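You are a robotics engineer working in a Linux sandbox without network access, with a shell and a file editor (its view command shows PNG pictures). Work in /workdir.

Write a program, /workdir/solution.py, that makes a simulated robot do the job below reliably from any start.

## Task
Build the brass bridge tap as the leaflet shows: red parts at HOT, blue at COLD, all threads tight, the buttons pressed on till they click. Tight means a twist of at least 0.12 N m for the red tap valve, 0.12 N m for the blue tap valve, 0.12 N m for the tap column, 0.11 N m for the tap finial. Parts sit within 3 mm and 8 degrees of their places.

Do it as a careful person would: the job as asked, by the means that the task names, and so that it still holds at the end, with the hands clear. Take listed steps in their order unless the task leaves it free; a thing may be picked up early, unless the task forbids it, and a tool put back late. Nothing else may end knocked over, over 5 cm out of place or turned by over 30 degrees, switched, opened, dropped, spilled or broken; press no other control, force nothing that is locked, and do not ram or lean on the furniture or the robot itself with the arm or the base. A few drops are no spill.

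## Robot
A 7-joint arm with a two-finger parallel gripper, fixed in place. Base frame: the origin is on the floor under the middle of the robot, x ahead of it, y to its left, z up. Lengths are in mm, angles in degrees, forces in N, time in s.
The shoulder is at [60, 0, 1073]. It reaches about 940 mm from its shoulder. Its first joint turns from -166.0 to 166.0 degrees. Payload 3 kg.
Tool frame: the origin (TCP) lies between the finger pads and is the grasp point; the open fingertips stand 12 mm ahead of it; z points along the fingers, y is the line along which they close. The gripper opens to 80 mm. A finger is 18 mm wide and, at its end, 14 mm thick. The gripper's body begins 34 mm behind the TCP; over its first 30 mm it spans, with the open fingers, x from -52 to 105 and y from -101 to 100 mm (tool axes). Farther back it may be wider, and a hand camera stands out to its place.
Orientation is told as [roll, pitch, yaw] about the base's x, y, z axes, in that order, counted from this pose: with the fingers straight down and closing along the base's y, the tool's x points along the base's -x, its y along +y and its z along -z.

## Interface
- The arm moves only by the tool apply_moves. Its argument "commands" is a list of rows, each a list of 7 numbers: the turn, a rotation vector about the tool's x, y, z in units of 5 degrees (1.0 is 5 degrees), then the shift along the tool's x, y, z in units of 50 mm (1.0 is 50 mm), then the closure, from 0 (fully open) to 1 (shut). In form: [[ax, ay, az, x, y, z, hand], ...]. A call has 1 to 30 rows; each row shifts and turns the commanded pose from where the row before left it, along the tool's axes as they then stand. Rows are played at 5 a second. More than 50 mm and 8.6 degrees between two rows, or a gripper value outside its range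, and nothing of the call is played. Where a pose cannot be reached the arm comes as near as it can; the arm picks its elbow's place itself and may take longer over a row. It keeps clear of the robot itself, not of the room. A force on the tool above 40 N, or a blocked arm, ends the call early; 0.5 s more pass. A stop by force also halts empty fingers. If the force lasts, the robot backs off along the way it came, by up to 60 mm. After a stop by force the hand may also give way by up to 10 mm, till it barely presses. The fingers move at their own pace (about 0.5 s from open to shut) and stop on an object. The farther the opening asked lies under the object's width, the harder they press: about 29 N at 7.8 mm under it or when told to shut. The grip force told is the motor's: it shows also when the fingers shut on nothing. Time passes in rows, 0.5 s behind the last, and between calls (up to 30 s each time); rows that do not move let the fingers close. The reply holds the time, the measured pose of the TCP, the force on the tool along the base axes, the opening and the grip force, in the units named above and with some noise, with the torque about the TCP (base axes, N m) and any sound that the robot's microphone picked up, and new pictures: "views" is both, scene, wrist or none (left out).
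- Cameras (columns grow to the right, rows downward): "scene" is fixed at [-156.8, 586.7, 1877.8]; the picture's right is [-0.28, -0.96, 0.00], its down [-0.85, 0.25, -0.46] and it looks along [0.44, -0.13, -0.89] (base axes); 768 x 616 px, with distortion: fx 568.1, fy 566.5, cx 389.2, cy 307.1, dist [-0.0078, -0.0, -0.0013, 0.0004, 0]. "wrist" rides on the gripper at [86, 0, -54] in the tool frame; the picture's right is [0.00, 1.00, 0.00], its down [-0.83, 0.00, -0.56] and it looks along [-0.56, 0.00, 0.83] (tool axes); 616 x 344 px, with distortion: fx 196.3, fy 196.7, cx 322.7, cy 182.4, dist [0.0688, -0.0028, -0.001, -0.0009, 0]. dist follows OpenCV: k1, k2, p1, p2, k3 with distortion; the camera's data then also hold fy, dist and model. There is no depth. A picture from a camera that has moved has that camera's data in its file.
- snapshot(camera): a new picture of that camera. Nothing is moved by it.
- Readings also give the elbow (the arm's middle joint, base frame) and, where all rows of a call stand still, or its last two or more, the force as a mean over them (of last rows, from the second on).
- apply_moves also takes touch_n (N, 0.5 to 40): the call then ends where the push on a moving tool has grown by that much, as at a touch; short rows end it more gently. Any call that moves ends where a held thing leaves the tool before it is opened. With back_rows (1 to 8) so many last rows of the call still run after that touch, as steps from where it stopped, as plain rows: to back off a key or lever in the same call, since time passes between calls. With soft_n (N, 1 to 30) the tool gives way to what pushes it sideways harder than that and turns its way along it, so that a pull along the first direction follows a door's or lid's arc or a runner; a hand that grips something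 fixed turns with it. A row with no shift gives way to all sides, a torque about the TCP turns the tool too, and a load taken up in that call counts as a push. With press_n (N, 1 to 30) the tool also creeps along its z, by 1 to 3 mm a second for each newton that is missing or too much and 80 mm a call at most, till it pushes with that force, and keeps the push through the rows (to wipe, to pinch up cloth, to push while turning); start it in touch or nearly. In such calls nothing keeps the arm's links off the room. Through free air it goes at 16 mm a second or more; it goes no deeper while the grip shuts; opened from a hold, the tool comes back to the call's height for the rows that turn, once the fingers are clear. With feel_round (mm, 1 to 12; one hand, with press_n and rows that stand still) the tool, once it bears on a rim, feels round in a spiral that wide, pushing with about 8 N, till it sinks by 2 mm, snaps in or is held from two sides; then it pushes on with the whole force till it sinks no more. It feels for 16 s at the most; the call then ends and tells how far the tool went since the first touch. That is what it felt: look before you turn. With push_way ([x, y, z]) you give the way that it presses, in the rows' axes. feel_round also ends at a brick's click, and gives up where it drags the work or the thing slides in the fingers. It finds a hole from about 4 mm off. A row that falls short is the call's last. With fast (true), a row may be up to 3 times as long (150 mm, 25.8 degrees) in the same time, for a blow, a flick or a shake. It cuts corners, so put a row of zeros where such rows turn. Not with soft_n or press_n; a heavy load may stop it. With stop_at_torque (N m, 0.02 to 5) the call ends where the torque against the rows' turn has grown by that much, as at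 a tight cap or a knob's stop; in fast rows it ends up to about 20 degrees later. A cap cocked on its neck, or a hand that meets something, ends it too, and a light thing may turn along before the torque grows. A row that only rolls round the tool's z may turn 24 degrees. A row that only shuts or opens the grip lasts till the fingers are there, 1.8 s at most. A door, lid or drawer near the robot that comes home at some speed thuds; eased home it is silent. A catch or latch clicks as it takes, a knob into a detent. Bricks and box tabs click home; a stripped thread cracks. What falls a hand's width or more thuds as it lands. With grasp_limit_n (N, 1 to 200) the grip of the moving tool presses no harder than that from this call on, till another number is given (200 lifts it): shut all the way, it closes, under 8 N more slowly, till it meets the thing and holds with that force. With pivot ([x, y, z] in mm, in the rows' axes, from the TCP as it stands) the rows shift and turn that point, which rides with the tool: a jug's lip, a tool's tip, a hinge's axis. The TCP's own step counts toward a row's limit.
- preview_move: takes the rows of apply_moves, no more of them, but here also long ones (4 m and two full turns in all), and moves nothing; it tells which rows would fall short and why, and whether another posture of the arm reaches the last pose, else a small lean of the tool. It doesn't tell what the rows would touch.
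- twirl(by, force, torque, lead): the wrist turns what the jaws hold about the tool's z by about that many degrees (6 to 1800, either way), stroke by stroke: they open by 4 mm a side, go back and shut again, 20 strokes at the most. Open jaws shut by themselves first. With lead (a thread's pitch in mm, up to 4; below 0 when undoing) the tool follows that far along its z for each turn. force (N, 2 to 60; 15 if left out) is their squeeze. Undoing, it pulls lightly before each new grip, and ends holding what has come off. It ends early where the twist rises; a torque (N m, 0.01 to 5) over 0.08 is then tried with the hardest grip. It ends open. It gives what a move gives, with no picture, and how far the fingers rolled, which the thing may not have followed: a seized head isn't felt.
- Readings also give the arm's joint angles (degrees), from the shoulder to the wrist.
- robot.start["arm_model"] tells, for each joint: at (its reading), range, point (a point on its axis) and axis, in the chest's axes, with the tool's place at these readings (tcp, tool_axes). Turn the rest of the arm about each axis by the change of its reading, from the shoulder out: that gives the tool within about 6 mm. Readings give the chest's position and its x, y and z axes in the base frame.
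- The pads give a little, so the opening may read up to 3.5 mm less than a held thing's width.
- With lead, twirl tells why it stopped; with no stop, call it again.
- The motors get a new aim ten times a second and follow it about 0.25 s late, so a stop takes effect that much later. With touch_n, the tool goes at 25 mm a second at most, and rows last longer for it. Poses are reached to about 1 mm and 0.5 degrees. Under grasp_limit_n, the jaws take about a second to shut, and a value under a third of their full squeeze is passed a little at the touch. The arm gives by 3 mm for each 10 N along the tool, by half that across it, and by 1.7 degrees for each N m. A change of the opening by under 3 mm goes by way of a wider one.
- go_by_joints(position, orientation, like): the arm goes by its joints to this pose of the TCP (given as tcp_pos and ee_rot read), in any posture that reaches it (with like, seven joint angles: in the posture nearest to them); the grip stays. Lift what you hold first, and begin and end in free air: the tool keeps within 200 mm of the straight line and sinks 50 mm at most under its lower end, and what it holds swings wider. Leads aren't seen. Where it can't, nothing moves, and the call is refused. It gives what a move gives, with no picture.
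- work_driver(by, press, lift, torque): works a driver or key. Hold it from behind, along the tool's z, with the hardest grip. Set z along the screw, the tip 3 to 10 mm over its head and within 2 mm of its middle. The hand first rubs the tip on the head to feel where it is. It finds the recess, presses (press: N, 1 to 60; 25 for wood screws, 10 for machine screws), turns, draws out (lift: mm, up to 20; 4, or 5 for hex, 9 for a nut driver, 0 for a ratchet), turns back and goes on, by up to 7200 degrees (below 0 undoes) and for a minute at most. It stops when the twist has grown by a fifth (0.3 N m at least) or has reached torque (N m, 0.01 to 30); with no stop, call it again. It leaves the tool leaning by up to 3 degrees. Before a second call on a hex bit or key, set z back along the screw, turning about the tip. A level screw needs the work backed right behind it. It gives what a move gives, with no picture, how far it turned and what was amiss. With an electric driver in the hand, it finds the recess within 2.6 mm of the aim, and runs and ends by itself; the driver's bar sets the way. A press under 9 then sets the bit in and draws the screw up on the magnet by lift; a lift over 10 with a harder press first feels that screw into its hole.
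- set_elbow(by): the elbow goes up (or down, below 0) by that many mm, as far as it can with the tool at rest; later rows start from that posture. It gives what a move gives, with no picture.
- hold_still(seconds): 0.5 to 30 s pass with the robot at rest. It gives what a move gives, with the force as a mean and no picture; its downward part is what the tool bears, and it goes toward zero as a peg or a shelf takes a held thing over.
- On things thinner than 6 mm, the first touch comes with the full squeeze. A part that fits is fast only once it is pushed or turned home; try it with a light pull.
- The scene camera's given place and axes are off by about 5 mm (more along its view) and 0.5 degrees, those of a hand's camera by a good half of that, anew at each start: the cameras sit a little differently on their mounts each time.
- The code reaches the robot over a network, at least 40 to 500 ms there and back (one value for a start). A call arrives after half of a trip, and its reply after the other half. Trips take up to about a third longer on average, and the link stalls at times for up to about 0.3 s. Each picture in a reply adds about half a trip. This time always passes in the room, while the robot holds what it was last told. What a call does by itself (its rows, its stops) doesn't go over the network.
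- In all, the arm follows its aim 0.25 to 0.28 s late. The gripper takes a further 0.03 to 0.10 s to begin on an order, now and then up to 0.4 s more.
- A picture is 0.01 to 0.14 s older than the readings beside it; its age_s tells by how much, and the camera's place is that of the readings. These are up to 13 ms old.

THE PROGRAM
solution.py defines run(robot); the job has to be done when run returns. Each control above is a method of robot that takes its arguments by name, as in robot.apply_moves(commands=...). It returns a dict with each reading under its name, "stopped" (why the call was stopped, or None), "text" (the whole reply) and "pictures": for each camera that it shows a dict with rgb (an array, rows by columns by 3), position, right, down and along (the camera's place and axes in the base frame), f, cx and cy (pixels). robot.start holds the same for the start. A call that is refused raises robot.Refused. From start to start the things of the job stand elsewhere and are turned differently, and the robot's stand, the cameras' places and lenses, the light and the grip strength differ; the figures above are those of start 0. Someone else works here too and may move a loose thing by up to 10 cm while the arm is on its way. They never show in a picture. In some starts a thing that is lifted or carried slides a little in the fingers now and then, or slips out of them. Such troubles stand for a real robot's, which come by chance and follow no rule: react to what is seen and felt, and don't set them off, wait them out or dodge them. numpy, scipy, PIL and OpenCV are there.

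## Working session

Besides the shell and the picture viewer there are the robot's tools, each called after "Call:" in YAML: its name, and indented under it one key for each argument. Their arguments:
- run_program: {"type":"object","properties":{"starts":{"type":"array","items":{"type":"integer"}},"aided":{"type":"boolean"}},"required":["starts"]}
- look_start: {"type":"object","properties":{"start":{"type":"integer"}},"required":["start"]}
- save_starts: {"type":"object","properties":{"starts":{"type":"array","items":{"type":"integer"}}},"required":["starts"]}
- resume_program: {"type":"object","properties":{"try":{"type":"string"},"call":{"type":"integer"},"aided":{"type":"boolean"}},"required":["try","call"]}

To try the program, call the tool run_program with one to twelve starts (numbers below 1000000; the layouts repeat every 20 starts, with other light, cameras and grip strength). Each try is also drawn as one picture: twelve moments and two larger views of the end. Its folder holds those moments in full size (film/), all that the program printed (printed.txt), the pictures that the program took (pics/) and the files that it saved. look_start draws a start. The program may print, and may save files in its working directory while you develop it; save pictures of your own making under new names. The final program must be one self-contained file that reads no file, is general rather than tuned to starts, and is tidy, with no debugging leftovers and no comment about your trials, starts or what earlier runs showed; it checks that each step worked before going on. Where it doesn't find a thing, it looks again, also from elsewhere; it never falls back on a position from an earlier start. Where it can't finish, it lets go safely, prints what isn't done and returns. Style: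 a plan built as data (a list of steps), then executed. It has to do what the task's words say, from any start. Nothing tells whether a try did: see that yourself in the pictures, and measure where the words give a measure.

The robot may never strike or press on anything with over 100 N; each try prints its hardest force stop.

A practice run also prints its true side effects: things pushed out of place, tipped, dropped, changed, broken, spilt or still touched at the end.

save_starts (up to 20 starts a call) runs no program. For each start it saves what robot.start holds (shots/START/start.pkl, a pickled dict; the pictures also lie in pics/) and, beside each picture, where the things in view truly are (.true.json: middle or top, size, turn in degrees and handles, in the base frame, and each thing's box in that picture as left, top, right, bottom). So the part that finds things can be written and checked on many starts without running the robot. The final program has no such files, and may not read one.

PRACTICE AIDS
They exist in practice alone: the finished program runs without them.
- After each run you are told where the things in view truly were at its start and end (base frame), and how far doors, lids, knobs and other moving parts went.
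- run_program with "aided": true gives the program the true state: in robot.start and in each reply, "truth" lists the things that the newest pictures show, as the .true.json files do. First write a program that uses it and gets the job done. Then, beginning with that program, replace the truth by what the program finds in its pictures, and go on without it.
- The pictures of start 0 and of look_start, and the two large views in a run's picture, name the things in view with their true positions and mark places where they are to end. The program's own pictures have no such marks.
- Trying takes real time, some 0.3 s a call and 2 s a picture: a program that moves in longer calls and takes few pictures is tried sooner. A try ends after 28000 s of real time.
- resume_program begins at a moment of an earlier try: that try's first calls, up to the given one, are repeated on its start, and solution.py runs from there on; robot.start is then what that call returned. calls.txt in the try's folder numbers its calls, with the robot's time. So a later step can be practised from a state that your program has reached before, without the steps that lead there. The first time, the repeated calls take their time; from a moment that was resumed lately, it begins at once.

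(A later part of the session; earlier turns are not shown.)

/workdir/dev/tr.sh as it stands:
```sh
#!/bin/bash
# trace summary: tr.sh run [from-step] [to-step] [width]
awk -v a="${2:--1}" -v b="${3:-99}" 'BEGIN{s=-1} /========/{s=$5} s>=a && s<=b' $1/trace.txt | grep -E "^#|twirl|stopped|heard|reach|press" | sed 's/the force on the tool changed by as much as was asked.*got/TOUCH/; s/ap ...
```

Call:
run_program:
  starts: [43,89,90,36,37,39,61,67,53,75,32,34]
  aided: true

```text
start 43: the program ran to its end; ended at 1173 s after 397 calls; force stops 0; side effects: none; picture: runs/021_start43/film.png
truly, at the start (base frame, mm): bridge tap body middle [580.0, 116.0, 949.0], turned 172.0 degrees; valve seat middle [598.0, 278.0, 928.0], turned -171.0 degrees; valve cover middle [650.0, -18.0, 917.0], turned -117.0 degrees; cross handle middle [462.0, -394.0, 912.0], turned 12.0 degrees; valve seat middle [655.0, 332.0, 910.0], turned -174.0 degrees; valve cover middle [660.0, -346.0, 924.0], turned -119.0 degrees; cross handle middle [580.0, -120.0, 924.0], turned 104.0 degrees; spout seal middle [512.0, -123.0, 920.0], turned -135.0 degrees; swan spout middle [420.0, -76.0, 929.0], turned 179.0 degrees; spout seal middle [773.0, -232.0, 908.0], turned 0.0 degrees; red tap valve middle [517.0, 441.0, 933.0], turned -72.0 degrees; red tap button middle [583.0, 226.0, 912.0], turned 65.0 degrees; blue tap valve middle [419.0, 257.0, 933.0], turned 19.0 degrees; blue tap button middle [543.0, 289.0, 930.0], turned -123.0 degrees; tap column middle [620.0, 472.0, 968.0], turned 51.0 degrees; tap finial middle [679.0, 232.0, 921.0], turned 85.0 degrees
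truly, at the end (base frame, mm): bridge tap body middle [580.0, 116.0, 949.0], turned 172.0 degrees; valve cover middle [663.0, 104.0, 1007.0], turned -88.0 degrees; cross handle middle [496.0, 128.0, 1029.0], turned 82.0 degrees; valve cover middle [495.0, 128.0, 1007.0], turned -49.0 degrees; cross handle middle [663.0, 104.0, 1029.0], turned 82.0 degrees; spout seal middle [579.0, 116.0, 1100.0], turned -101.0 degrees; swan spout middle [587.0, 185.0, 1093.0], turned 174.0 degrees; spout seal middle [580.0, 116.0, 1054.0], turned -37.0 degrees; red tap button middle [664.0, 104.0, 1045.0], turned 52.0 degrees; blue tap button middle [495.0, 129.0, 1045.0], turned -107.0 degrees; tap column middle [580.0, 116.0, 1050.0], turned 159.0 degrees; tap finial middle [580.0, 116.0, 1122.0], turned 128.0 degrees; parts block middle [550.0, 320.0, 913.0], turned -90.0 degrees
The tap is built.

start 89: the program ran to its end; ended at 1336 s after 589 calls; force stops 0; side effects: none; picture: runs/021_start89/film.png
truly, at the start (base frame, mm): bridge tap body middle [384.0, 531.0, 949.0], turned -42.0 degrees; valve seat middle [309.0, 740.0, 910.0], turned -85.0 degrees; valve cover middle [657.0, 312.0, 929.0], turned -49.0 degrees; cross handle middle [449.0, 319.0, 924.0], turned -41.0 degrees; valve seat middle [151.0, 607.0, 928.0], turned 45.0 degrees; valve cover middle [337.0, 347.0, 917.0], turned -131.0 degrees; cross handle middle [660.0, 165.0, 912.0], turned 40.0 degrees; spout seal middle [676.0, 435.0, 908.0], turned -123.0 degrees; swan spout middle [446.0, 622.0, 929.0], turned -130.0 degrees; spout seal middle [508.0, 370.0, 920.0], turned 1.0 degrees; red tap valve middle [267.0, 501.0, 933.0], turned -45.0 degrees; red tap button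 middle [113.0, 798.0, 912.0], turned -130.0 degrees; blue tap valve middle [300.0, 413.0, 933.0], turned -128.0 degrees; blue tap button middle [62.0, 680.0, 930.0], turned -108.0 degrees; tap column middle [9.0, 722.0, 968.0], turned 158.0 degrees; tap finial middle [101.0, 562.0, 921.0], turned -179.0 degrees
truly, at the end (base frame, mm): bridge tap body middle [383.0, 530.0, 949.0], turned -42.0 degrees; valve cover middle [320.0, 587.0, 1007.0], turned 51.0 degrees; cross handle middle [320.0, 588.0, 1029.0], turned -42.0 degrees; valve cover middle [446.0, 474.0, 1007.0], turned -113.0 degrees; cross handle middle [446.0, 473.0, 1029.0], turned 48.0 degrees; spout seal middle [383.0, 531.0, 1054.0], turned -40.0 degrees; swan spout middle [367.0, 463.0, 1091.0], turned -13.0 degrees; spout seal middle [383.0, 531.0, 1101.0], turned 62.0 degrees; red tap button middle [320.0, 588.0, 1045.0], turned -123.0 degrees; blue tap button middle [446.0, 473.0, 1045.0], turned -80.0 degrees; tap column middle [383.0, 530.0, 1050.0], turned -100.0 degrees; tap finial middle [101.0, 562.0, 921.0], turned -179.0 degrees; leaflet middle [552.0, 745.0, 1037.0], turned -40.0 degrees; parts block middle [163.0, 686.0, 913.0], turned -45.0 degrees; parts board middle [552.0, 304.0, 924.0], turned -45.0 degrees
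seat at HOT: there is no way to grasp the spout
red valve at HOT: the red valve slipped out of the fingers
red valve at HOT: the red valve slipped out of the fingers
spout at the middle post: there is no way to grasp the spout
Giving up: the seal at the middle post does not come right
Not done: spout at the middle post, seal at the middle post, finial at the middle post

start 90: the program ran to its end; ended at 1301 s after 473 calls; force stops 0; side effects: none; picture: runs/021_start90/film.png
truly, at the start (base frame, mm): bridge tap body middle [250.0, 585.0, 949.0], turned -53.0 degrees; valve seat middle [-45.0, 672.0, 910.0], turned 145.0 degrees; valve cover middle [163.0, 473.0, 917.0], turned -76.0 degrees; cross handle middle [378.0, 403.0, 924.0], turned 120.0 degrees; valve seat middle [128.0, 869.0, 910.0], turned 178.0 degrees; valve cover middle [417.0, 336.0, 929.0], turned -170.0 degrees; cross handle middle [535.0, 338.0, 924.0], turned 125.0 degrees; spout seal middle [390.0, 631.0, 908.0], turned 150.0 degrees; swan spout middle [537.0, 446.0, 948.0], turned 44.0 degrees; spout seal middle [347.0, 279.0, 908.0], turned 163.0 degrees; red tap valve middle [19.0, 600.0, 933.0], turned 98.0 degrees; red tap button middle [164.0, 846.0, 912.0], turned -138.0 degrees; blue tap valve middle [270.0, 748.0, 933.0], turned 50.0 degrees; blue tap button middle [75.0, 737.0, 930.0], turned -44.0 degrees; tap column middle [-49.0, 792.0, 968.0], turned 59.0 degrees; tap finial middle [97.0, 598.0, 914.0], turned 45.0 degrees
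truly, at the end (base frame, mm): bridge tap body middle [250.0, 584.0, 949.0], turned -53.0 degrees; valve cover middle [198.0, 652.0, 1007.0], turned -45.0 degrees; cross handle middle [198.0, 652.0, 1029.0], turned 127.0 degrees; valve cover middle [301.0, 517.0, 1007.0], turned -112.0 degrees; cross handle middle [301.0, 517.0, 1029.0], turned 128.0 degrees; spout seal middle [390.0, 631.0, 908.0], turned 150.0 degrees; swan spout middle [215.0, 524.0, 1092.0], turned -30.0 degrees; spout seal middle [250.0, 585.0, 1054.0], turned -109.0 degrees; red tap button middle [198.0, 652.0, 1045.0], turned -169.0 degrees; blue tap button middle [301.0, 517.0, 1045.0], turned -77.0 degrees; tap column middle [250.0, 584.0, 1050.0], turned 145.0 degrees; tap finial middle [495.0, 280.0, 927.0], turned -85.0 degrees; leaflet middle [549.0, 675.0, 1037.0], turned -49.0 degrees; parts board middle [498.0, 386.0, 924.0], turned -45.0 degrees
seal at the middle post: a move ended early: stopped in row 3: the arm was blocked (forearm on something outside); the commanded pose is now the measured one
seal at the middle post: a move ended early: stopped in row 3: the arm was blocked (forearm on something outside); the commanded pose is now the measured one
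seal at the middle post: a move ended early: stopped in row 3: the arm was blocked (forearm on something outside); the commanded pose is now the measured one
seal at the middle post: a move ended early: stopped in row 3: the arm was blocked (forearm on something outside); the commanded pose is now the measured one
seal at the middle post: a move ended early: stopped in row 3: the arm was blocked (forearm on something outside); the commanded pose is now the measured one
seal at the middle post: a move ended early: stopped in row 3: the arm was blocked (forearm on something outside); the commanded pose is now the measured one
seal at the middle post: a move ended early: stopped in row 3: the arm was blocked (forearm on something outside); the commanded pose is now the measured one
seal at the middle post: a move ended early: stopped in row 3: the arm was blocked (forearm on something outside); the commanded pose is now the measured one
seal at the middle post: a move ended early: stopped in row 3: the arm was blocked (forearm on something outside); the commanded pose is now the measured one
seal at the middle post: a move ended early: stopped in row 3: the arm was blocked (forearm on something outside); the commanded pose is now the measured one
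seal at the middle post: a move ended early: stopped in row 3: the arm was blocked (forearm on something outside); the commanded pose is now the measured one
Giving up: the seal at the middle post does not come right
Not done: spout at the middle post, seal at the middle post, finial at the middle post

start 36: the program ran to its end; ended at 1415 s after 467 calls; force stops 0; side effects: none; picture: runs/021_start36/film.png
truly, at the start (base frame, mm): bridge tap body middle [297.0, 486.0, 949.0], turned -45.0 degrees; valve seat middle [-69.0, 629.0, 910.0], turned -177.0 degrees; valve cover middle [545.0, 353.0, 917.0], turned -73.0 degrees; cross handle middle [456.0, 491.0, 912.0], turned -118.0 degrees; valve seat middle [-11.0, 548.0, 910.0], turned -29.0 degrees; cross handle middle [346.0, 187.0, 912.0], turned 20.0 degrees; spout seal middle [229.0, 352.0, 908.0], turned 172.0 degrees; swan spout middle [436.0, 381.0, 929.0], turned -52.0 degrees; spout seal middle [259.0, 283.0, 908.0], turned 32.0 degrees; red tap valve middle [373.0, 554.0, 933.0], turned -99.0 degrees; red tap button middle [91.0, 781.0, 912.0], turned 70.0 degrees; blue tap valve middle [239.0, 722.0, 933.0], turned -135.0 degrees; blue tap button middle [38.0, 714.0, 912.0], turned 14.0 degrees; tap column middle [120.0, 466.0, 968.0], turned -104.0 degrees; tap finial middle [127.0, 768.0, 915.0], turned 107.0 degrees; parts block middle [92.0, 615.0, 913.0], turned -45.0 degrees
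truly, at the end (base frame, mm): bridge tap body middle [297.0, 485.0, 949.0], turned -45.0 degrees; valve cover middle [357.0, 425.0, 1007.0], turned -16.0 degrees; cross handle middle [237.0, 545.0, 1029.0], turned -46.0 degrees; valve cover middle [237.0, 546.0, 1007.0], turned -39.0 degrees; cross handle middle [357.0, 425.0, 1029.0], turned 44.0 degrees; spout seal middle [297.0, 486.0, 1100.0], turned -145.0 degrees; swan spout middle [248.0, 437.0, 1093.0], turned -46.0 degrees; spout seal middle [297.0, 485.0, 1054.0], turned 36.0 degrees; red tap button middle [237.0, 545.0, 1045.0], turned 58.0 degrees; blue tap button middle [357.0, 425.0, 1045.0], turned -85.0 degrees; tap column middle [297.0, 485.0, 1050.0], turned 14.0 degrees; tap finial middle [297.0, 485.0, 1122.0], turned 53.0 degrees; parts block middle [92.0, 615.0, 913.0], turned -45.0 degrees; leaflet middle [473.0, 697.0, 1037.0], turned -45.0 degrees
blue valve at COLD: the blue valve slipped out of the fingers
The tap is built.

start 37: the program ran to its end; ended at 1497 s after 564 calls; force stops 0; side effects: none; picture: runs/021_start37/film.png
truly, at the start (base frame, mm): bridge tap body middle [326.0, 572.0, 949.0], turned -45.0 degrees; valve seat middle [128.0, 595.0, 910.0], turned -88.0 degrees; valve cover middle [412.0, 366.0, 929.0], turned -22.0 degrees; cross handle middle [619.0, 186.0, 912.0], turned 156.0 degrees; valve seat middle [89.0, 703.0, 928.0], turned -109.0 degrees; valve cover middle [274.0, 473.0, 917.0], turned -109.0 degrees; cross handle middle [480.0, 304.0, 924.0], turned -10.0 degrees; spout seal middle [498.0, 387.0, 920.0], turned 60.0 degrees; swan spout middle [661.0, 372.0, 943.0], turned -4.0 degrees; spout seal middle [471.0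, 579.0, 908.0], turned 77.0 degrees; red tap valve middle [150.0, 535.0, 933.0], turned 149.0 degrees; red tap button middle [94.0, 828.0, 912.0], turned -100.0 degrees; blue tap valve middle [432.0, 617.0, 933.0], turned 173.0 degrees; blue tap button middle [-16.0, 699.0, 912.0], turned -28.0 degrees; tap column middle [326.0, 716.0, 968.0], turned 123.0 degrees; tap finial middle [279.0, 758.0, 915.0], turned 13.0 degrees
truly, at the end (base frame, mm): bridge tap body middle [308.0, 593.0, 949.0], turned -40.0 degrees; valve cover middle [244.0, 647.0, 1007.0], turned 32.0 degrees; cross handle middle [374.0, 539.0, 1029.0], turned 141.0 degrees; valve cover middle [374.0, 540.0, 1007.0], turned -128.0 degrees; cross handle middle [243.0, 647.0, 1029.0], turned 52.0 degrees; spout seal middle [308.0, 593.0, 1054.0], turned 21.0 degrees; swan spout middle [265.0, 539.0, 1091.0], turned -38.0 degrees; spout seal middle [308.0, 593.0, 1101.0], turned 79.0 degrees; red tap button middle [243.0, 647.0, 1045.0], turned -73.0 degrees; blue tap button middle [374.0, 539.0, 1045.0], turned 6.0 degrees; tap column middle [308.0, 593.0, 1050.0], turned -167.0 degrees; tap finial middle [256.0, 785.0, 915.0], turned 126.0 degrees; leaflet middle [537.0, 759.0, 1037.0], turned -42.0 degrees; parts block middle [127.0, 721.0, 913.0], turned -45.0 degrees
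seat at HOT: the finial slipped out of the fingers
seat at HOT: a move ended early: stopped in row 1: the held thing left the tool; the commanded pose is now the measured one
handle at COLD: the handle slipped out of the fingers
seal at the middle post: a move ended early: stopped in row 4: the arm was blocked (forearm on something outside); the commanded pose is now the measured one
seal at the middle post: a move ended early: stopped in row 4: the arm was blocked (forearm on something outside); the commanded pose is now the measured one
seal at the middle post: a move ended early: stopped in row 5: the arm was blocked (forearm on something outside); the commanded pose is now the measured one
spout at the middle post: it does not go onto its post
seal at the middle post: a move ended early: stopped in row 1: the arm was blocked (forearm on something outside); the commanded pose is now the measured one
seal at the middle post: a move ended early: stopped in row 1: the arm was blocked (forearm on something outside); the commanded pose is now the measured one
seal at the middle post: a move ended early: stopped in row 2: the arm was blocked (forearm on something outside); the commanded pose is now the measured one
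seal at the middle post: a move ended early: stopped in row 4: the arm was blocked (forearm on something outside); the commanded pose is now the measured one
seal at the middle post: a move ended early: stopped in row 4: the arm was blocked (forearm on something outside); the commanded pose is now the measured one
Giving up: the seal at the middle post does not come right
Not done: spout at the middle post, seal at the middle post, finial at the middle post

start 39: the program ran to its end; ended at 1107 s after 453 calls; force stops 0; side effects: none; picture: runs/021_start39/film.png
truly, at the start (base frame, mm): bridge tap body middle [576.0, 215.0, 949.0], turned 4.0 degrees; valve seat middle [466.0, 378.0, 910.0], turned 31.0 degrees; valve cover middle [539.0, 353.0, 917.0], turned 49.0 degrees; cross handle middle [706.0, 37.0, 912.0], turned -169.0 degrees; valve seat middle [683.0, 583.0, 910.0], turned 16.0 degrees; valve cover middle [467.0, -32.0, 929.0], turned 167.0 degrees; cross handle middle [509.0, 106.0, 922.0], turned -94.0 degrees; spout seal middle [647.0, -155.0, 917.0], turned 33.0 degrees; swan spout middle [625.0, -10.0, 948.0], turned 0.0 degrees; spout seal middle [427.0, 71.0, 908.0], turned 24.0 degrees; red tap valve middle [691.0, 632.0, 933.0], turned 152.0 degrees; red tap button middle [634.0, 389.0, 912.0], turned 173.0 degrees; blue tap valve middle [556.0, 675.0, 933.0], turned 45.0 degrees; blue tap button middle [518.0, 424.0, 912.0], turned 132.0 degrees; tap column middle [704.0, 342.0, 968.0], turned 92.0 degrees; tap finial middle [444.0, 598.0, 921.0], turned 8.0 degrees
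truly, at the end (base frame, mm): bridge tap body middle [576.0, 216.0, 949.0], turned 4.0 degrees; valve cover middle [490.0, 210.0, 1007.0], turned 49.0 degrees; cross handle middle [706.0, 37.0, 912.0], turned -169.0 degrees; valve cover middle [662.0, 221.0, 1007.0], turned 140.0 degrees; cross handle middle [510.0, 106.0, 921.0], turned -100.0 degrees; spout seal middle [647.0, -156.0, 917.0], turned 32.0 degrees; swan spout middle [625.0, -11.0, 948.0], turned 0.0 degrees; spout seal middle [427.0, 71.0, 908.0], turned 24.0 degrees; red tap valve middle [491.0, 210.0, 1015.0], turned 85.0 degrees; red tap button middle [634.0, 389.0, 912.0], turned 173.0 degrees; blue tap valve middle [661.0, 221.0, 1015.0], turned 54.0 degrees; blue tap button middle [518.0, 424.0, 912.0], turned 132.0 degrees; tap column middle [704.0, 342.0, 968.0], turned 92.0 degrees; tap finial middle [444.0, 598.0, 921.0], turned 8.0 degrees; parts board middle [555.0, -26.0, 924.0], turned -90.0 degrees
seat at HOT: the fingers closed to 21 mm on the handle
seat at HOT: the fingers closed to 21 mm on the handle
seat at HOT: the fingers closed to 21 mm on the handle
seat at HOT: the fingers closed to 21 mm on the handle
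seat at HOT: the fingers closed to 21 mm on the handle
seat at HOT: the fingers closed to 21 mm on the handle
handle at HOT: the fingers closed to 21 mm on the handle
handle at HOT: the fingers closed to 21 mm on the handle
handle at HOT: the fingers closed to 21 mm on the handle
handle at HOT: the fingers closed to 21 mm on the handle
handle at HOT: the fingers closed to 21 mm on the handle
handle at HOT: the fingers closed to 21 mm on the handle
handle at HOT: the fingers closed to 21 mm on the handle
handle at HOT: the fingers closed to 21 mm on the handle
handle at HOT: the fingers closed to 21 mm on the handle
handle at HOT: the fingers closed to 21 mm on the handle
Giving up: the handle at HOT does not come right
Not done: handle at HOT, handle at COLD, red button at HOT, blue button at COLD, column at the middle post, seal at the middle post, spout at the middle post, seal at the middle post, finial at the middle post

start 61: the program ran to its end; ended at 1232 s after 453 calls; force stops 0; side effects: none; picture: runs/021_start61/film.png
truly, at the start (base frame, mm): bridge tap body middle [233.0, 545.0, 949.0], turned -45.0 degrees; valve seat middle [50.0, 479.0, 910.0], turned -176.0 degrees; valve cover middle [188.0, 441.0, 917.0], turned 126.0 degrees; cross handle middle [390.0, 170.0, 919.0], turned 95.0 degrees; valve seat middle [116.0, 518.0, 910.0], turned 2.0 degrees; valve cover middle [406.0, 504.0, 917.0], turned 180.0 degrees; cross handle middle [547.0, 227.0, 912.0], turned -5.0 degrees; spout seal middle [211.0, 349.0, 908.0], turned -131.0 degrees; swan spout middle [316.0, 327.0, 944.0], turned 42.0 degrees; spout seal middle [351.0, 377.0, 920.0], turned -93.0 degrees; red tap valve middle [72.0, 542.0, 933.0], turned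 65.0 degrees; red tap button middle [3.0, 689.0, 930.0], turned 44.0 degrees; blue tap valve middle [106.0, 768.0, 933.0], turned 160.0 degrees; blue tap button middle [-92.0, 764.0, 912.0], turned -60.0 degrees; tap column middle [17.0, 845.0, 968.0], turned -66.0 degrees; tap finial middle [97.0, 449.0, 921.0], turned -86.0 degrees
truly, at the end (base frame, mm): bridge tap body middle [232.0, 543.0, 949.0], turned -45.0 degrees; valve cover middle [172.0, 602.0, 1007.0], turned 107.0 degrees; cross handle middle [292.0, 482.0, 1029.0], turned 135.0 degrees; valve cover middle [292.0, 482.0, 1007.0], turned -155.0 degrees; cross handle middle [172.0, 603.0, 1029.0], turned 135.0 degrees; spout seal middle [232.0, 543.0, 1054.0], turned -91.0 degrees; swan spout middle [184.0, 493.0, 1093.0], turned -44.0 degrees; spout seal middle [232.0, 543.0, 1100.0], turned -141.0 degrees; red tap button middle [172.0, 603.0, 1045.0], turned 0.0 degrees; blue tap button middle [292.0, 483.0, 1045.0], turned -90.0 degrees; tap column middle [232.0, 543.0, 1050.0], turned -60.0 degrees; tap finial middle [232.0, 543.0, 1122.0], turned 90.0 degrees; parts board middle [410.0, 304.0, 924.0], turned -45.0 degrees; leaflet middle [356.0, 777.0, 1037.0], turned -45.0 degrees
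The tap is built.

start 67: the program ran to its end; ended at 1446 s after 490 calls; force stops 0; side effects: none; picture: runs/021_start67/film.png
truly, at the start (base frame, mm): bridge tap body middle [617.0, 141.0, 949.0], turned 86.0 degrees; valve seat middle [525.0, 320.0, 928.0], turned -67.0 degrees; valve cover middle [470.0, -330.0, 917.0], turned 108.0 degrees; cross handle middle [491.0, 64.0, 912.0], turned 30.0 degrees; valve seat middle [493.0, 246.0, 910.0], turned -157.0 degrees; valve cover middle [692.0, -170.0, 920.0], turned 158.0 degrees; cross handle middle [550.0, -349.0, 912.0], turned 60.0 degrees; spout seal middle [434.0, -48.0, 908.0], turned 145.0 degrees; swan spout middle [714.0, -88.0, 929.0], turned 1.0 degrees; spout seal middle [634.0, -309.0, 915.0], turned 49.0 degrees; red tap valve middle [609.0, 556.0, 933.0], turned -151.0 degrees; red tap button middle [617.0, 491.0, 912.0], turned 101.0 degrees; blue tap valve middle [506.0, 557.0, 933.0], turned 105.0 degrees; blue tap button middle [570.0, 336.0, 930.0], turned -12.0 degrees; tap column middle [426.0, 449.0, 968.0], turned 173.0 degrees; tap finial middle [564.0, 421.0, 939.0], turned -20.0 degrees
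truly, at the end (base frame, mm): bridge tap body middle [617.0, 141.0, 949.0], turned 86.0 degrees; valve cover middle [611.0, 57.0, 1007.0], turned 106.0 degrees; cross handle middle [622.0, 226.0, 1029.0], turned 86.0 degrees; valve cover middle [623.0, 225.0, 1007.0], turned -65.0 degrees; cross handle middle [610.0, 56.0, 1029.0], turned 86.0 degrees; spout seal middle [616.0, 141.0, 1054.0], turned 100.0 degrees; swan spout middle [685.0, 135.0, 1093.0], turned 85.0 degrees; spout seal middle [616.0, 141.0, 1100.0], turned 147.0 degrees; red tap button middle [611.0, 56.0, 1045.0], turned -1.0 degrees; blue tap button middle [622.0, 226.0, 1045.0], turned -12.0 degrees; tap column middle [617.0, 141.0, 1050.0], turned -89.0 degrees; tap finial middle [617.0, 141.0, 1122.0], turned -6.0 degrees; parts block middle [563.0, 381.0, 913.0], turned -91.0 degrees; leaflet middle [857.0, 126.0, 1037.0], turned -88.0 degrees
cover at COLD: the fingers closed to 7 mm on the cover
The tap is built.

start 53: the program ran to its end; ended at 1170 s after 431 calls; force stops 0; side effects: none; picture: runs/021_start53/film.png
truly, at the start (base frame, mm): bridge tap body middle [650.0, 120.0, 949.0], turned -90.0 degrees; valve seat middle [561.0, 223.0, 910.0], turned 98.0 degrees; valve cover middle [510.0, 104.0, 917.0], turned -111.0 degrees; cross handle middle [523.0, -347.0, 912.0], turned 169.0 degrees; valve seat middle [725.0, 316.0, 910.0], turned -107.0 degrees; valve cover middle [763.0, -164.0, 917.0], turned 99.0 degrees; cross handle middle [673.0, -326.0, 912.0], turned 139.0 degrees; spout seal middle [486.0, -218.0, 908.0], turned 114.0 degrees; swan spout middle [752.0, 139.0, 929.0], turned -173.0 degrees; spout seal middle [739.0, -71.0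, 908.0], turned -130.0 degrees; red tap valve middle [523.0, 47.0, 933.0], turned 133.0 degrees; red tap button middle [695.0, 421.0, 930.0], turned -52.0 degrees; blue tap valve middle [616.0, 512.0, 933.0], turned 64.0 degrees; blue tap button middle [611.0, 456.0, 912.0], turned -74.0 degrees; tap column middle [509.0, 187.0, 968.0], turned -104.0 degrees; tap finial middle [749.0, 397.0, 921.0], turned 83.0 degrees
truly, at the end (base frame, mm): bridge tap body middle [650.0, 120.0, 949.0], turned -90.0 degrees; valve cover middle [649.0, 205.0, 1007.0], turned -131.0 degrees; cross handle middle [649.0, 205.0, 1029.0], turned -90.0 degrees; valve cover middle [649.0, 35.0, 1007.0], turned -113.0 degrees; cross handle middle [650.0, 35.0, 1029.0], turned 180.0 degrees; spout seal middle [486.0, -218.0, 908.0], turned 114.0 degrees; swan spout middle [752.0, 139.0, 929.0], turned -173.0 degrees; spout seal middle [650.0, 120.0, 1054.0], turned -71.0 degrees; red tap button middle [650.0, 205.0, 1045.0], turned -97.0 degrees; blue tap button middle [650.0, 35.0, 1045.0], turned -158.0 degrees; tap column middle [650.0, 120.0, 1050.0], turned -27.0 degrees; tap finial middle [749.0, 397.0, 921.0], turned 83.0 degrees; leaflet middle [913.0, 128.0, 1037.0], turned -89.0 degrees; parts board middle [605.0, -175.0, 924.0], turned -90.0 degrees
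seat at HOT: there is no way to grasp the spout
seat at HOT: there is no way to grasp the spout
spout at the middle post: there is no way to grasp the spout
spout at the middle post: there is no way to grasp the spout
spout at the middle post: there is no way to grasp the spout
spout at the middle post: there is no way to grasp the spout
spout at the middle post: there is no way to grasp the spout
spout at the middle post: there is no way to grasp the spout
spout at the middle post: there is no way to grasp the spout
spout at the middle post: there is no way to grasp the spout
spout at the middle post: there is no way to grasp the spout
spout at the middle post: there is no way to grasp the spout
Giving up: the spout at the middle post does not come right
Not done: spout at the middle post, seal at the middle post, finial at the middle post

start 75: the program ran to its end; ended at 1527 s after 542 calls; force stops 0; side effects: none; picture: runs/021_start75/film.png
truly, at the start (base frame, mm): bridge tap body middle [375.0, 474.0, 949.0], turned -45.0 degrees; valve seat middle [163.0, 559.0, 928.0], turned -41.0 degrees; valve cover middle [542.0, 401.0, 923.0], turned -62.0 degrees; cross handle middle [522.0, 493.0, 912.0], turned -106.0 degrees; valve seat middle [76.0, 700.0, 910.0], turned -136.0 degrees; valve cover middle [350.0, 364.0, 917.0], turned 88.0 degrees; cross handle middle [480.0, 200.0, 924.0], turned -69.0 degrees; spout seal middle [533.0, 120.0, 920.0], turned -2.0 degrees; swan spout middle [694.0, 319.0, 929.0], turned 56.0 degrees; spout seal middle [714.0, 123.0, 908.0], turned 40.0 degrees; red tap valve middle [297.0, 653.0, 933.0], turned 122.0 degrees; red tap button middle [109.0, 708.0, 912.0], turned -35.0 degrees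; blue tap valve middle [389.0, 623.0, 933.0], turned 102.0 degrees; blue tap button middle [140.0, 608.0, 930.0], turned 70.0 degrees; tap column middle [230.0, 826.0, 968.0], turned 48.0 degrees; tap finial middle [261.0, 438.0, 921.0], turned 30.0 degrees
truly, at the end (base frame, mm): bridge tap body middle [374.0, 474.0, 949.0], turned -45.0 degrees; valve cover middle [434.0, 414.0, 1007.0], turned 134.0 degrees; cross handle middle [314.0, 533.0, 1029.0], turned -135.0 degrees; valve cover middle [315.0, 533.0, 1007.0], turned 77.0 degrees; cross handle middle [434.0, 414.0, 1029.0], turned -45.0 degrees; spout seal middle [375.0, 474.0, 1100.0], turned 88.0 degrees; swan spout middle [327.0, 424.0, 1093.0], turned -44.0 degrees; spout seal middle [375.0, 474.0, 1054.0], turned 35.0 degrees; red tap button middle [314.0, 534.0, 1045.0], turned 115.0 degrees; blue tap button middle [435.0, 414.0, 1045.0], turned -17.0 degrees; tap column middle [374.0, 474.0, 1050.0], turned 96.0 degrees; tap finial middle [374.0, 474.0, 1122.0], turned -65.0 degrees; parts board middle [551.0, 233.0, 924.0], turned -45.0 degrees; leaflet middle [578.0, 662.0, 1037.0], turned -45.0 degrees
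red button at HOT: a move ended early: stopped in row 3: the force on the tool changed by as much as was asked; the commanded pose now lies on the row's line, as far along as the tool got
The tap is built.

start 32: the program ran to its end; ended at 1122 s after 427 calls; force stops 0; side effects: none; picture: runs/021_start32/film.png
truly, at the start (base frame, mm): bridge tap body middle [299.0, 537.0, 949.0], turned -42.0 degrees; valve seat middle [83.0, 509.0, 910.0], turned -159.0 degrees; valve cover middle [374.0, 272.0, 929.0], turned -166.0 degrees; cross handle middle [469.0, 221.0, 924.0], turned -48.0 degrees; valve seat middle [11.0, 614.0, 910.0], turned 37.0 degrees; valve cover middle [228.0, 424.0, 917.0], turned 59.0 degrees; cross handle middle [587.0, 204.0, 912.0], turned 22.0 degrees; spout seal middle [284.0, 381.0, 908.0], turned 100.0 degrees; swan spout middle [495.0, 359.0, 948.0], turned 47.0 degrees; spout seal middle [470.0, 538.0, 908.0], turned -25.0 degrees; red tap valve middle [144.0, 549.0, 933.0], turned 16.0 degrees; red tap button middle [66.0, 795.0, 912.0], turned -39.0 degrees; blue tap valve middle [395.0, 620.0, 933.0], turned 163.0 degrees; blue tap button middle [40.0, 762.0, 912.0], turned 104.0 degrees; tap column middle [-56.0, 801.0, 968.0], turned -47.0 degrees; tap finial middle [235.0, 729.0, 914.0], turned 94.0 degrees
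truly, at the end (base frame, mm): bridge tap body middle [299.0, 537.0, 949.0], turned -42.0 degrees; valve cover middle [362.0, 481.0, 1007.0], turned -114.0 degrees; cross handle middle [236.0, 593.0, 1029.0], turned -42.0 degrees; valve cover middle [235.0, 594.0, 1007.0], turned 46.0 degrees; cross handle middle [362.0, 480.0, 1029.0], turned 48.0 degrees; spout seal middle [284.0, 381.0, 908.0], turned 100.0 degrees; swan spout middle [277.0, 471.0, 1091.0], turned -18.0 degrees; spout seal middle [299.0, 537.0, 1054.0], turned -42.0 degrees; red tap button middle [236.0, 594.0, 1045.0], turned -103.0 degrees; blue tap button middle [362.0, 480.0, 1045.0], turned 1.0 degrees; tap column middle [299.0, 537.0, 1050.0], turned 82.0 degrees; tap finial middle [60.0, 660.0, 939.0], turned -95.0 degrees; parts board middle [458.0, 298.0, 924.0], turned -43.0 degrees
seal at the middle post: there is no way to grasp the seal
seal at the middle post: there is no way to grasp the seal
seal at the middle post: there is no way to grasp the seal
seal at the middle post: there is no way to grasp the seal
seal at the middle post: there is no way to grasp the seal
seal at the middle post: there is no way to grasp the seal
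seal at the middle post: there is no way to grasp the seal
seal at the middle post: there is no way to grasp the seal
seal at the middle post: there is no way to grasp the seal
seal at the middle post: there is no way to grasp the seal
Giving up: the seal at the middle post does not come right
Not done: spout at the middle post, seal at the middle post, finial at the middle post

start 34: the program ran to its end; ended at 2754 s after 1209 calls; force stops 1, the hardest at 40 N; side effects: none; picture: runs/021_start34/film.png
truly, at the start (base frame, mm): bridge tap body middle [445.0, 517.0, 949.0], turned -44.0 degrees; valve seat middle [443.0, 665.0, 910.0], turned 124.0 degrees; valve cover middle [443.0, 374.0, 917.0], turned -121.0 degrees; cross handle middle [607.0, 312.0, 924.0], turned 69.0 degrees; valve seat middle [347.0, 763.0, 910.0], turned 60.0 degrees; valve cover middle [617.0, 122.0, 917.0], turned -138.0 degrees; cross handle middle [684.0, 226.0, 924.0], turned -53.0 degrees; spout seal middle [631.0, 188.0, 920.0], turned 104.0 degrees; swan spout middle [783.0, 429.0, 929.0], turned 18.0 degrees; spout seal middle [539.0, 361.0, 920.0], turned -107.0 degrees; red tap valve middle [393.0, 403.0, 933.0], turned 63.0 degrees; red tap button middle [420.0, 713.0, 912.0], turned 36.0 degrees; blue tap valve middle [342.0, 442.0, 933.0], turned 42.0 degrees; blue tap button middle [293.0, 629.0, 912.0], turned 30.0 degrees; tap column middle [284.0, 519.0, 968.0], turned -16.0 degrees; tap finial middle [251.0, 569.0, 921.0], turned 148.0 degrees
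truly, at the end (base frame, mm): bridge tap body middle [446.0, 517.0, 949.0], turned -45.0 degrees; valve cover middle [385.0, 577.0, 1007.0], turned -135.0 degrees; cross handle middle [385.0, 577.0, 1029.0], turned 45.0 degrees; valve cover middle [507.0, 458.0, 1007.0], turned -45.0 degrees; cross handle middle [507.0, 458.0, 1029.0], turned -45.0 degrees; spout seal middle [627.0, 179.0, 920.0], turned 103.0 degrees; swan spout middle [636.0, 303.0, 929.0], turned -142.0 degrees; spout seal middle [446.0, 517.0, 1054.0], turned -132.0 degrees; red tap button middle [385.0, 577.0, 1045.0], turned 60.0 degrees; blue tap button middle [506.0, 458.0, 1045.0], turned 49.0 degrees; tap column middle [446.0, 517.0, 1050.0], turned 134.0 degrees; tap finial middle [251.0, 569.0, 921.0], turned 148.0 degrees; parts board middle [622.0, 304.0, 924.0], turned -45.0 degrees
spout at the middle post: the spout cannot be got hold of
spout at the middle post: the spout cannot be got hold of
spout at the middle post: the spout cannot be got hold of
spout at the middle post: the spout cannot be got hold of
spout at the middle post: the spout cannot be got hold of
spout at the middle post: the spout cannot be got hold of
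spout at the middle post: the spout cannot be got hold of
spout at the middle post: the spout cannot be got hold of
spout at the middle post: the spout cannot be got hold of
spout at the middle post: the spout cannot be got hold of
Giving up: the spout at the middle post does not come right
Not done: spout at the middle post, seal at the middle post, finial at the middle post
```

```bash
cd /workdir; bash dev/tr.sh runs/021_start89 13 13 200 | grep -v "track_tap True" | head -40
```

```text
# > carry_out ======== 13 seal at the middle post t=1052.3 cpu=220
# > unwind [-6.2, -8.5, 47.6, 150.9, 20.1, 15.6, -136.1]
# < unwind [58.1, -17.6, 0.5, 112.1, 0.2, 85.6, -45.3]
# < inspect seal c=[507.,369.3,919.9] tilt=0 m=0.54 err=[-1.,-0.7,-0.1] truetilt=0 cpu=2.7
# > pick seal cost=3.4 open=41.6 lean=0
# < pick held p=[0.2,0.,14.8] tilt=[0.,0.,0.] w=26.0
# < measure_held held p=[0.2,-0.,14.3] tilt=[0.,0.,0.]
453 n=13 touch=5 t=1085.8 p=[381.1,530.0,1118.0] F=[1.3,-0.7,0.1] T=[0.0,-0.03,-0.03] w=26.0 g=42.0 stopped in row 10: TOUCH
454 n=10 press=5 feel_=3 push_=[-0.005, -0.007, 1.0] t=1090.4 p=[381.9,529.7,1111.4] F=[0.4,-0.9,0.9] T=[0.03,0.0,0.03] w=26.0 g=41.9  the tool went since the first touch: [0.6, -0.4, -6.5] stopped in
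# < lower True foot=193.4
# < gauge seal at the middle post dz=2.7 yaw=0.0 tilt=0 views=1
# < gauge seal at the middle post dz=2.5 yaw=0.0 tilt=0 views=2
# > retake seal at the middle post
469 n=5 touch=5 t=1112.7 p=[381.8,529.9,1111.1] F=[0.5,-0.8,0.6] T=[-0.01,0.01,0.04] w=26.3 g=41.6 stopped in row 4: TOUCH
470 n=10 press=5 feel_=3 push_=[-0.0, -0.0, 1.0] t=1117.1 p=[381.6,529.1,1110.9] F=[0.9,1.9,0.6] T=[-0.01,0.0,0.01] w=26.3 g=42.1  the tool went since the first touch: [-0.3, -0.6, 0.1] stopped in row
# < lower True foot=192.7
# < gauge seal at the middle post dz=3.2 yaw=0.0 tilt=0 views=1
# < gauge seal at the middle post dz=2.6 yaw=0.0 tilt=0 views=2
# > retake seal at the middle post
484 n=4 touch=5 t=1138.1 p=[382.5,530.2,1111.4] F=[0.0,0.1,1.7] T=[0.02,-0.02,0.03] w=26.3 g=41.6 stopped in row 4: TOUCH
485 n=10 press=5 feel_=3 push_=[-0.0, 0.002, 1.0] t=1146.9 p=[383.2,529.6,1111.5] F=[0.8,2.6,1.6] T=[0.03,0.01,-0.01] w=26.3 g=41.7  the tool went since the first touch: [0.7, -0.3, 0.1] stopped in ro
# < lower True foot=192.1
# < gauge seal at the middle post dz=2.6 yaw=0.0 tilt=0 views=1
# < gauge seal at the middle post dz=2.6 yaw=0.0 tilt=0 views=2
# > retake seal at the middle post
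499 n=4 touch=5 t=1167.9 p=[382.5,530.2,1111.2] F=[0.3,-0.2,1.6] T=[-0.04,0.02,-0.06] w=25.9 g=42.1 stopped in row 3: TOUCH
500 n=10 press=5 feel_=3 push_=[-0.002, -0.003, 1.0] t=1172.2 p=[382.4,529.6,1111.2] F=[0.0,1.2,0.2] T=[-0.03,0.02,0.03] w=25.9 g=42.3  the tool went since the first touch: [0.2, -0.8, 0.1] stopped in
# < lower True foot=192.7
# < gauge seal at the middle post dz=2.7 yaw=0.0 tilt=0 views=1
# < gauge seal at the middle post dz=2.6 yaw=0.0 tilt=0 views=2
# > retake seal at the middle post
513 n=5 touch=5 t=1193.2 p=[381.9,529.6,1112.2] F=[0.2,0.4,0.5] T=[0.01,0.01,0.01] w=25.6 g=41.7 stopped in row 3: TOUCH
514 n=10 press=5 feel_=3 push_=[-0.002, -0.003, 1.0] t=1196.9 p=[382.2,529.2,1112.2] F=[0.4,1.4,1.5] T=[0.01,0.02,0.01] w=25.6 g=42.0  the tool went since the first touch: [0.3, -0.7, 0.0] stopped in 
# < lower True foot=193.8
# < gauge seal at the middle post dz=2.8 yaw=0.0 tilt=0 views=1
# < gauge seal at the middle post dz=2.5 yaw=0.0 tilt=0 views=2
# > retake seal at the middle post
527 n=5 touch=5 t=1218.0 p=[382.0,529.9,1110.3] F=[1.2,-0.5,-0.2] T=[-0.01,-0.01,0.0] w=26.0 g=41.8 stopped in row 4: TOUCH
528 n=10 press=5 feel_=3 push_=[0.002, -0.002, 1.0] t=1222.4 p=[382.3,529.2,1110.4] F=[1.6,1.3,0.6] T=[-0.03,-0.04,0.04] w=26.0 g=41.8  the tool went since the first touch: [0.1, -0.7, 0.0] stopped in
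# < lower True foot=192.8
```

```bash
cd /workdir; bash dev/tr.sh runs/021_start90 13 13 260 | grep -v "track_tap True" | head -14; grep -n "blocked" runs/021_start90/trace.txt | head -2 | cut -c1-200; bash dev/tr.sh runs/021_start37 11 13 230 | grep -v "track_tap True" | head -50
```

```text
# > carry_out ======== 13 seal at the middle post t=1139.4 cpu=202
392 n=30 t=1149.1 p=[375.7,702.9,983.7] F=[0.2,-0.4,0.3] T=[0.0,-0.04,0.02] w=80.2 g=0.1 hardest press of base, trunk or arm so far: 44 N
393 n=2 t=1150.4 p=[379.1,705.9,980.8] F=[0.0,-1.0,0.4] T=[0.01,0.01,-0.01] w=80.2 g=0.1 hardest press of base, trunk or arm so far: 44 N
395 n=7 t=1153.5 p=[400.0,650.7,993.8] F=[-0.3,0.1,-0.5] T=[-0.01,0.01,0.0] w=80.2 g=0.0 hardest press of base, trunk or arm so far: 44 N
# < inspect seal c=[390.2,630.4,908.2] tilt=0 m=0.45 err=[0.2,-0.6,0.2] truetilt=0 cpu=1.9
# > pick seal cost=3.4 open=41.6 lean=0
397 n=2 t=1156.6 p=[400.7,651.9,1024.0] F=[0.6,0.2,-0.2] T=[0.0,-0.01,-0.02] w=80.2 g=0.0 hardest press of base, trunk or arm so far: 44 N
398 n=2 t=1157.9 p=[390.9,629.1,1000.7] F=[0.0,-0.3,0.1] T=[0.01,-0.02,-0.02] w=41.9 g=0.0 hardest press of base, trunk or arm so far: 44 N
399 n=7 touch=6 t=1161.0 p=[391.5,632.2,954.1] F=[-0.4,-0.5,-0.1] T=[0.01,-0.01,0.0] w=41.9 g=0.1 the forearm leant on something, up to 22 N hardest press of base, trunk or arm so far: 44 N
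400 n=5 touch=4 t=1162.5 p=[392.1,634.3,954.9] F=[-0.1,-0.2,-0.1] T=[0.0,-0.02,0.01] w=41.9 g=0.1 the forearm leant on something, up to 45 N hardest press of base, trunk or arm so far: 44 N stopped in row 3: the arm was blocked (forearm on something outside)
# PRINT seal at the middle post: a move ended early: stopped in row 3: the arm was blocked (forearm on something outside)
401 n=6 t=1165.3 p=[379.1,704.5,978.3] F=[0.6,0.2,-0.5] T=[-0.03,0.0,-0.02] w=79.8 g=0.0 the forearm leant on something, up to 7 N hardest press of base, trunk or arm so far: 44 N
403 n=7 t=1168.3 p=[400.4,651.0,994.8] F=[0.7,-0.4,0.5] T=[0.0,0.02,-0.01] w=79.8 g=0.1 hardest press of base, trunk or arm so far: 44 N
# < inspect seal c=[390.3,630.7,908.2] tilt=0 m=0.45 err=[0.3,-0.3,0.2] truetilt=0 cpu=1.7
513:353 apply_ comma=5 touch=4 t=1046.8 p=[391.0,634.8,956.0] r=[0.6,-1.2,53.8] F=[0.0,-0.2,0.2] T=[-0.04,-0.01,0.02] w=41.6 g=0.0 the forearm leant on something, up to 45 N hardest press of base, tru
514:# PRINT seal at the middle post: a move ended early: stopped in row 3: the arm was blocked (forearm on something outside); the commanded pose is now the measured one
# > carry_out ======== 11 seal at the middle post t=950.1 cpu=151
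# < inspect seal c=[471.7,579.6,908.3] tilt=0 m=0.53 err=[0.7,0.6,0.3] truetilt=0 cpu=1.8
# > pick seal cost=3.4 open=41.6 lean=0
316 n=5 touch=4 t=971.9 p=[475.3,581.3,933.4] F=[0.6,-0.2,0.8] T=[-0.02,0.05,-0.03] w=41.5 g=0.0 the forearm leant on something, up to 47 N hardest press of base, trunk or arm so far: 46 N stopped in row 4: the arm was blocked (fo
# PRINT seal at the middle post: a move ended early: stopped in row 4: the arm was blocked (forearm on something outside)
317 n=4 t=974.6 p=[472.7,581.8,999.8] F=[0.5,-0.3,0.1] T=[0.02,-0.02,0.0] w=41.5 g=0.1 the forearm leant on something, up to 16 N hardest press of base, trunk or arm so far: 46 N
318 n=9 t=977.3 p=[471.2,654.9,978.4] F=[-0.1,0.0,0.2] T=[0.0,0.01,0.0] w=79.9 g=0.1 hardest press of base, trunk or arm so far: 46 N
320 n=11 t=981.0 p=[473.5,602.2,994.7] F=[-0.3,0.1,1.3] T=[0.03,0.05,0.0] w=79.9 g=0.1 hardest press of base, trunk or arm so far: 46 N
# < inspect seal c=[471.7,579.5,908.3] tilt=0 m=0.53 err=[0.7,0.5,0.3] truetilt=0 cpu=2.0
# > pick seal cost=3.4 open=41.6 lean=0
322 n=3 t=984.4 p=[472.6,578.4,999.0] F=[0.6,-0.5,-1.4] T=[-0.02,0.02,-0.01] w=41.9 g=0.2 hardest press of base, trunk or arm so far: 46 N
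323 n=7 touch=6 t=987.4 p=[470.6,580.6,948.5] F=[-0.1,-0.3,0.0] T=[-0.01,0.04,0.0] w=41.9 g=0.0 hardest press of base, trunk or arm so far: 46 N
324 n=4 touch=4 t=989.2 p=[474.3,580.3,933.4] F=[0.1,-1.0,0.4] T=[0.01,0.03,0.0] w=41.9 g=0.1 the forearm leant on something, up to 23 N hardest press of base, trunk or arm so far: 46 N
325 n=5 touch=4 t=990.8 p=[475.9,580.6,930.1] F=[0.7,0.9,0.2] T=[-0.01,0.0,0.0] w=41.9 g=0.0 the forearm leant on something, up to 46 N hardest press of base, trunk or arm so far: 46 N stopped in row 4: the arm was blocked (forear
# PRINT seal at the middle post: a move ended early: stopped in row 4: the arm was blocked (forearm on something outside)
326 n=4 t=993.7 p=[476.1,581.4,1001.6] F=[0.6,0.0,-0.7] T=[-0.01,0.04,0.05] w=41.9 g=0.0 the forearm leant on something, up to 5 N hardest press of base, trunk or arm so far: 46 N
327 n=9 t=996.4 p=[469.5,653.7,978.6] F=[-0.5,-0.2,-0.9] T=[0.04,0.0,-0.04] w=79.8 g=0.1 hardest press of base, trunk or arm so far: 46 N
329 n=11 t=1000.0 p=[474.2,603.0,992.2] F=[-0.5,-0.2,-0.4] T=[-0.01,-0.01,0.0] w=79.8 g=0.0 hardest press of base, trunk or arm so far: 46 N
# < inspect seal c=[472.,579.6,908.3] tilt=0 m=0.42 err=[1.,0.6,0.3] truetilt=0 cpu=2.0
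# > pick seal cost=3.4 open=41.6 lean=0
331 n=3 t=1003.5 p=[471.5,580.7,1000.7] F=[0.2,-0.6,0.5] T=[-0.06,-0.04,-0.03] w=41.6 g=0.0 hardest press of base, trunk or arm so far: 46 N
332 n=7 touch=6 t=1006.5 p=[471.2,578.0,947.4] F=[-0.2,0.1,0.4] T=[0.01,0.01,-0.01] w=41.6 g=0.1 hardest press of base, trunk or arm so far: 46 N
333 n=4 touch=4 t=1008.3 p=[474.0,581.5,932.7] F=[0.2,0.1,0.2] T=[-0.03,-0.02,-0.02] w=41.6 g=0.1 the forearm leant on something, up to 17 N hardest press of base, trunk or arm so far: 46 N
334 n=5 touch=4 t=1010.0 p=[476.4,581.6,932.1] F=[0.9,0.5,-0.8] T=[-0.05,0.03,0.01] w=41.6 g=0.0 the forearm leant on something, up to 46 N hardest press of base, trunk or arm so far: 46 N stopped in row 5: the arm was blocked (fo
# PRINT seal at the middle post: a move ended early: stopped in row 5: the arm was blocked (forearm on something outside)
335 n=3 t=1012.5 p=[475.3,582.1,979.6] F=[0.2,-0.1,-0.4] T=[0.01,-0.04,-0.01] w=41.6 g=0.1 the forearm leant on something, up to 12 N hardest press of base, trunk or arm so far: 46 N
336 n=11 t=1015.6 p=[515.3,461.3,989.0] F=[0.0,-0.4,-0.4] T=[-0.01,-0.01,0.0] w=80.1 g=0.1 hardest press of base, trunk or arm so far: 46 N
338 n=6 t=1018.2 p=[490.4,381.1,987.7] F=[-1.2,-0.5,0.6] T=[0.03,-0.01,0.03] w=80.1 g=0.1 hardest press of base, trunk or arm so far: 46 N
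# < inspect seal c=[499.3,387.1,920.3] tilt=0 m=0.43 err=[1.3,0.1,0.3] truetilt=0 cpu=1.6
# > pick seal cost=3.4 open=41.6 lean=0
340 n=1 t=1021.1 p=[498.2,388.3,961.4] F=[0.6,-0.2,0.8] T=[0.0,-0.02,0.0] w=41.7 g=0.0 hardest press of base, trunk or arm so far: 46 N
341 n=4 touch=4 t=1022.9 p=[500.8,385.3,938.1] F=[-0.1,-0.2,-0.4] T=[-0.02,0.02,0.0] w=41.7 g=0.1 hardest press of base, trunk or arm so far: 46 N
342 n=3 touch=4 t=1024.4 p=[498.6,387.7,929.9] F=[-0.4,-0.5,0.6] T=[0.02,0.01,0.03] w=41.7 g=0.1 hardest press of base, trunk or arm so far: 46 N
343 n=2 t=1025.7 p=[499.8,387.0,930.0] F=[0.8,0.7,0.8] T=[0.03,0.02,0.0] w=41.7 g=0.1 hardest press of base, trunk or arm so far: 46 N
344 n=2 t=1027.1 p=[499.9,387.0,929.9] F=[-0.2,-0.3,0.0] T=[0.01,0.01,0.0] w=26.6 g=20.4  hardest press of base, trunk or arm so far: 46 N
345 n=5 t=1029.0 p=[499.4,386.6,975.7] F=[-0.1,0.1,0.3] T=[0.01,0.05,0.03] w=26.6 g=20.4 hardest press of base, trunk or arm so far: 46 N
# < pick held p=[0.4,0.,13.9] tilt=[0.,0.,0.] w=26.6
346 n=10 t=1032.0 p=[328.7,571.5,1150.3] F=[0.0,-0.4,-0.5] T=[-0.01,0.02,0.0] w=26.6 g=19.7 hardest press of base, trunk or arm so far: 46 N
# < measure_held held p=[0.4,0.,13.7] tilt=[0.,0.,0.]
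348 n=5 touch=4 t=1034.7 p=[328.2,573.7,1131.9] F=[0.1,0.3,0.0] T=[-0.03,-0.02,0.02] w=26.6 g=20.3 hardest press of base, trunk or arm so far: 46 N
349 n=2 t=1036.0 p=[328.3,573.7,1132.0] F=[0.1,0.3,-0.2] T=[0.02,-0.01,0.03] w=26.6 g=19.9 hardest press of base, trunk or arm so far: 46 N
350 n=2 t=1037.2 p=[328.6,572.5,1131.8] F=[0.1,0.7,0.5] T=[-0.04,0.0,0.01] w=26.6 g=20.1 hardest press of base, trunk or arm so far: 46 N
351 n=20 touch=5 t=1042.1 p=[328.7,572.6,1084.6] F=[-1.0,0.5,0.2] T=[-0.01,0.03,-0.01] w=26.6 g=20.7 hardest press of base, trunk or arm so far: 46 N
# < lower True foot=166.8
352 n=2 t=1043.5 p=[328.7,572.6,1084.7] F=[-0.5,0.5,-0.7] T=[-0.01,-0.01,0.02] w=35.9 g=0.0  hardest press of base, trunk or arm so far: 46 N
353 n=8 t=1046.0 p=[328.5,572.5,1162.6] F=[-0.1,0.6,0.8] T=[0.03,0.0,0.03] w=35.9 g=0.2 hardest press of base, trunk or arm so far: 46 N
# < gauge seal at the middle post dz=-0.7 yaw=0.0 tilt=0 views=1
# > carry_out ======== 12 spout at the middle post t=1046.0 cpu=164
355 n=9 t=1050.5 p=[555.3,435.5,1078.9] F=[-0.7,0.9,-1.0] T=[0.0,0.02,-0.06] w=79.6 g=0.0 hardest press of base, trunk or arm so far: 46 N
357 n=8 t=1053.6 p=[670.9,391.6,1128.2] F=[0.7,-0.2,0.4] T=[-0.02,0.01,0.0] w=79.6 g=0.2 hardest press of base, trunk or arm so far: 46 N
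```

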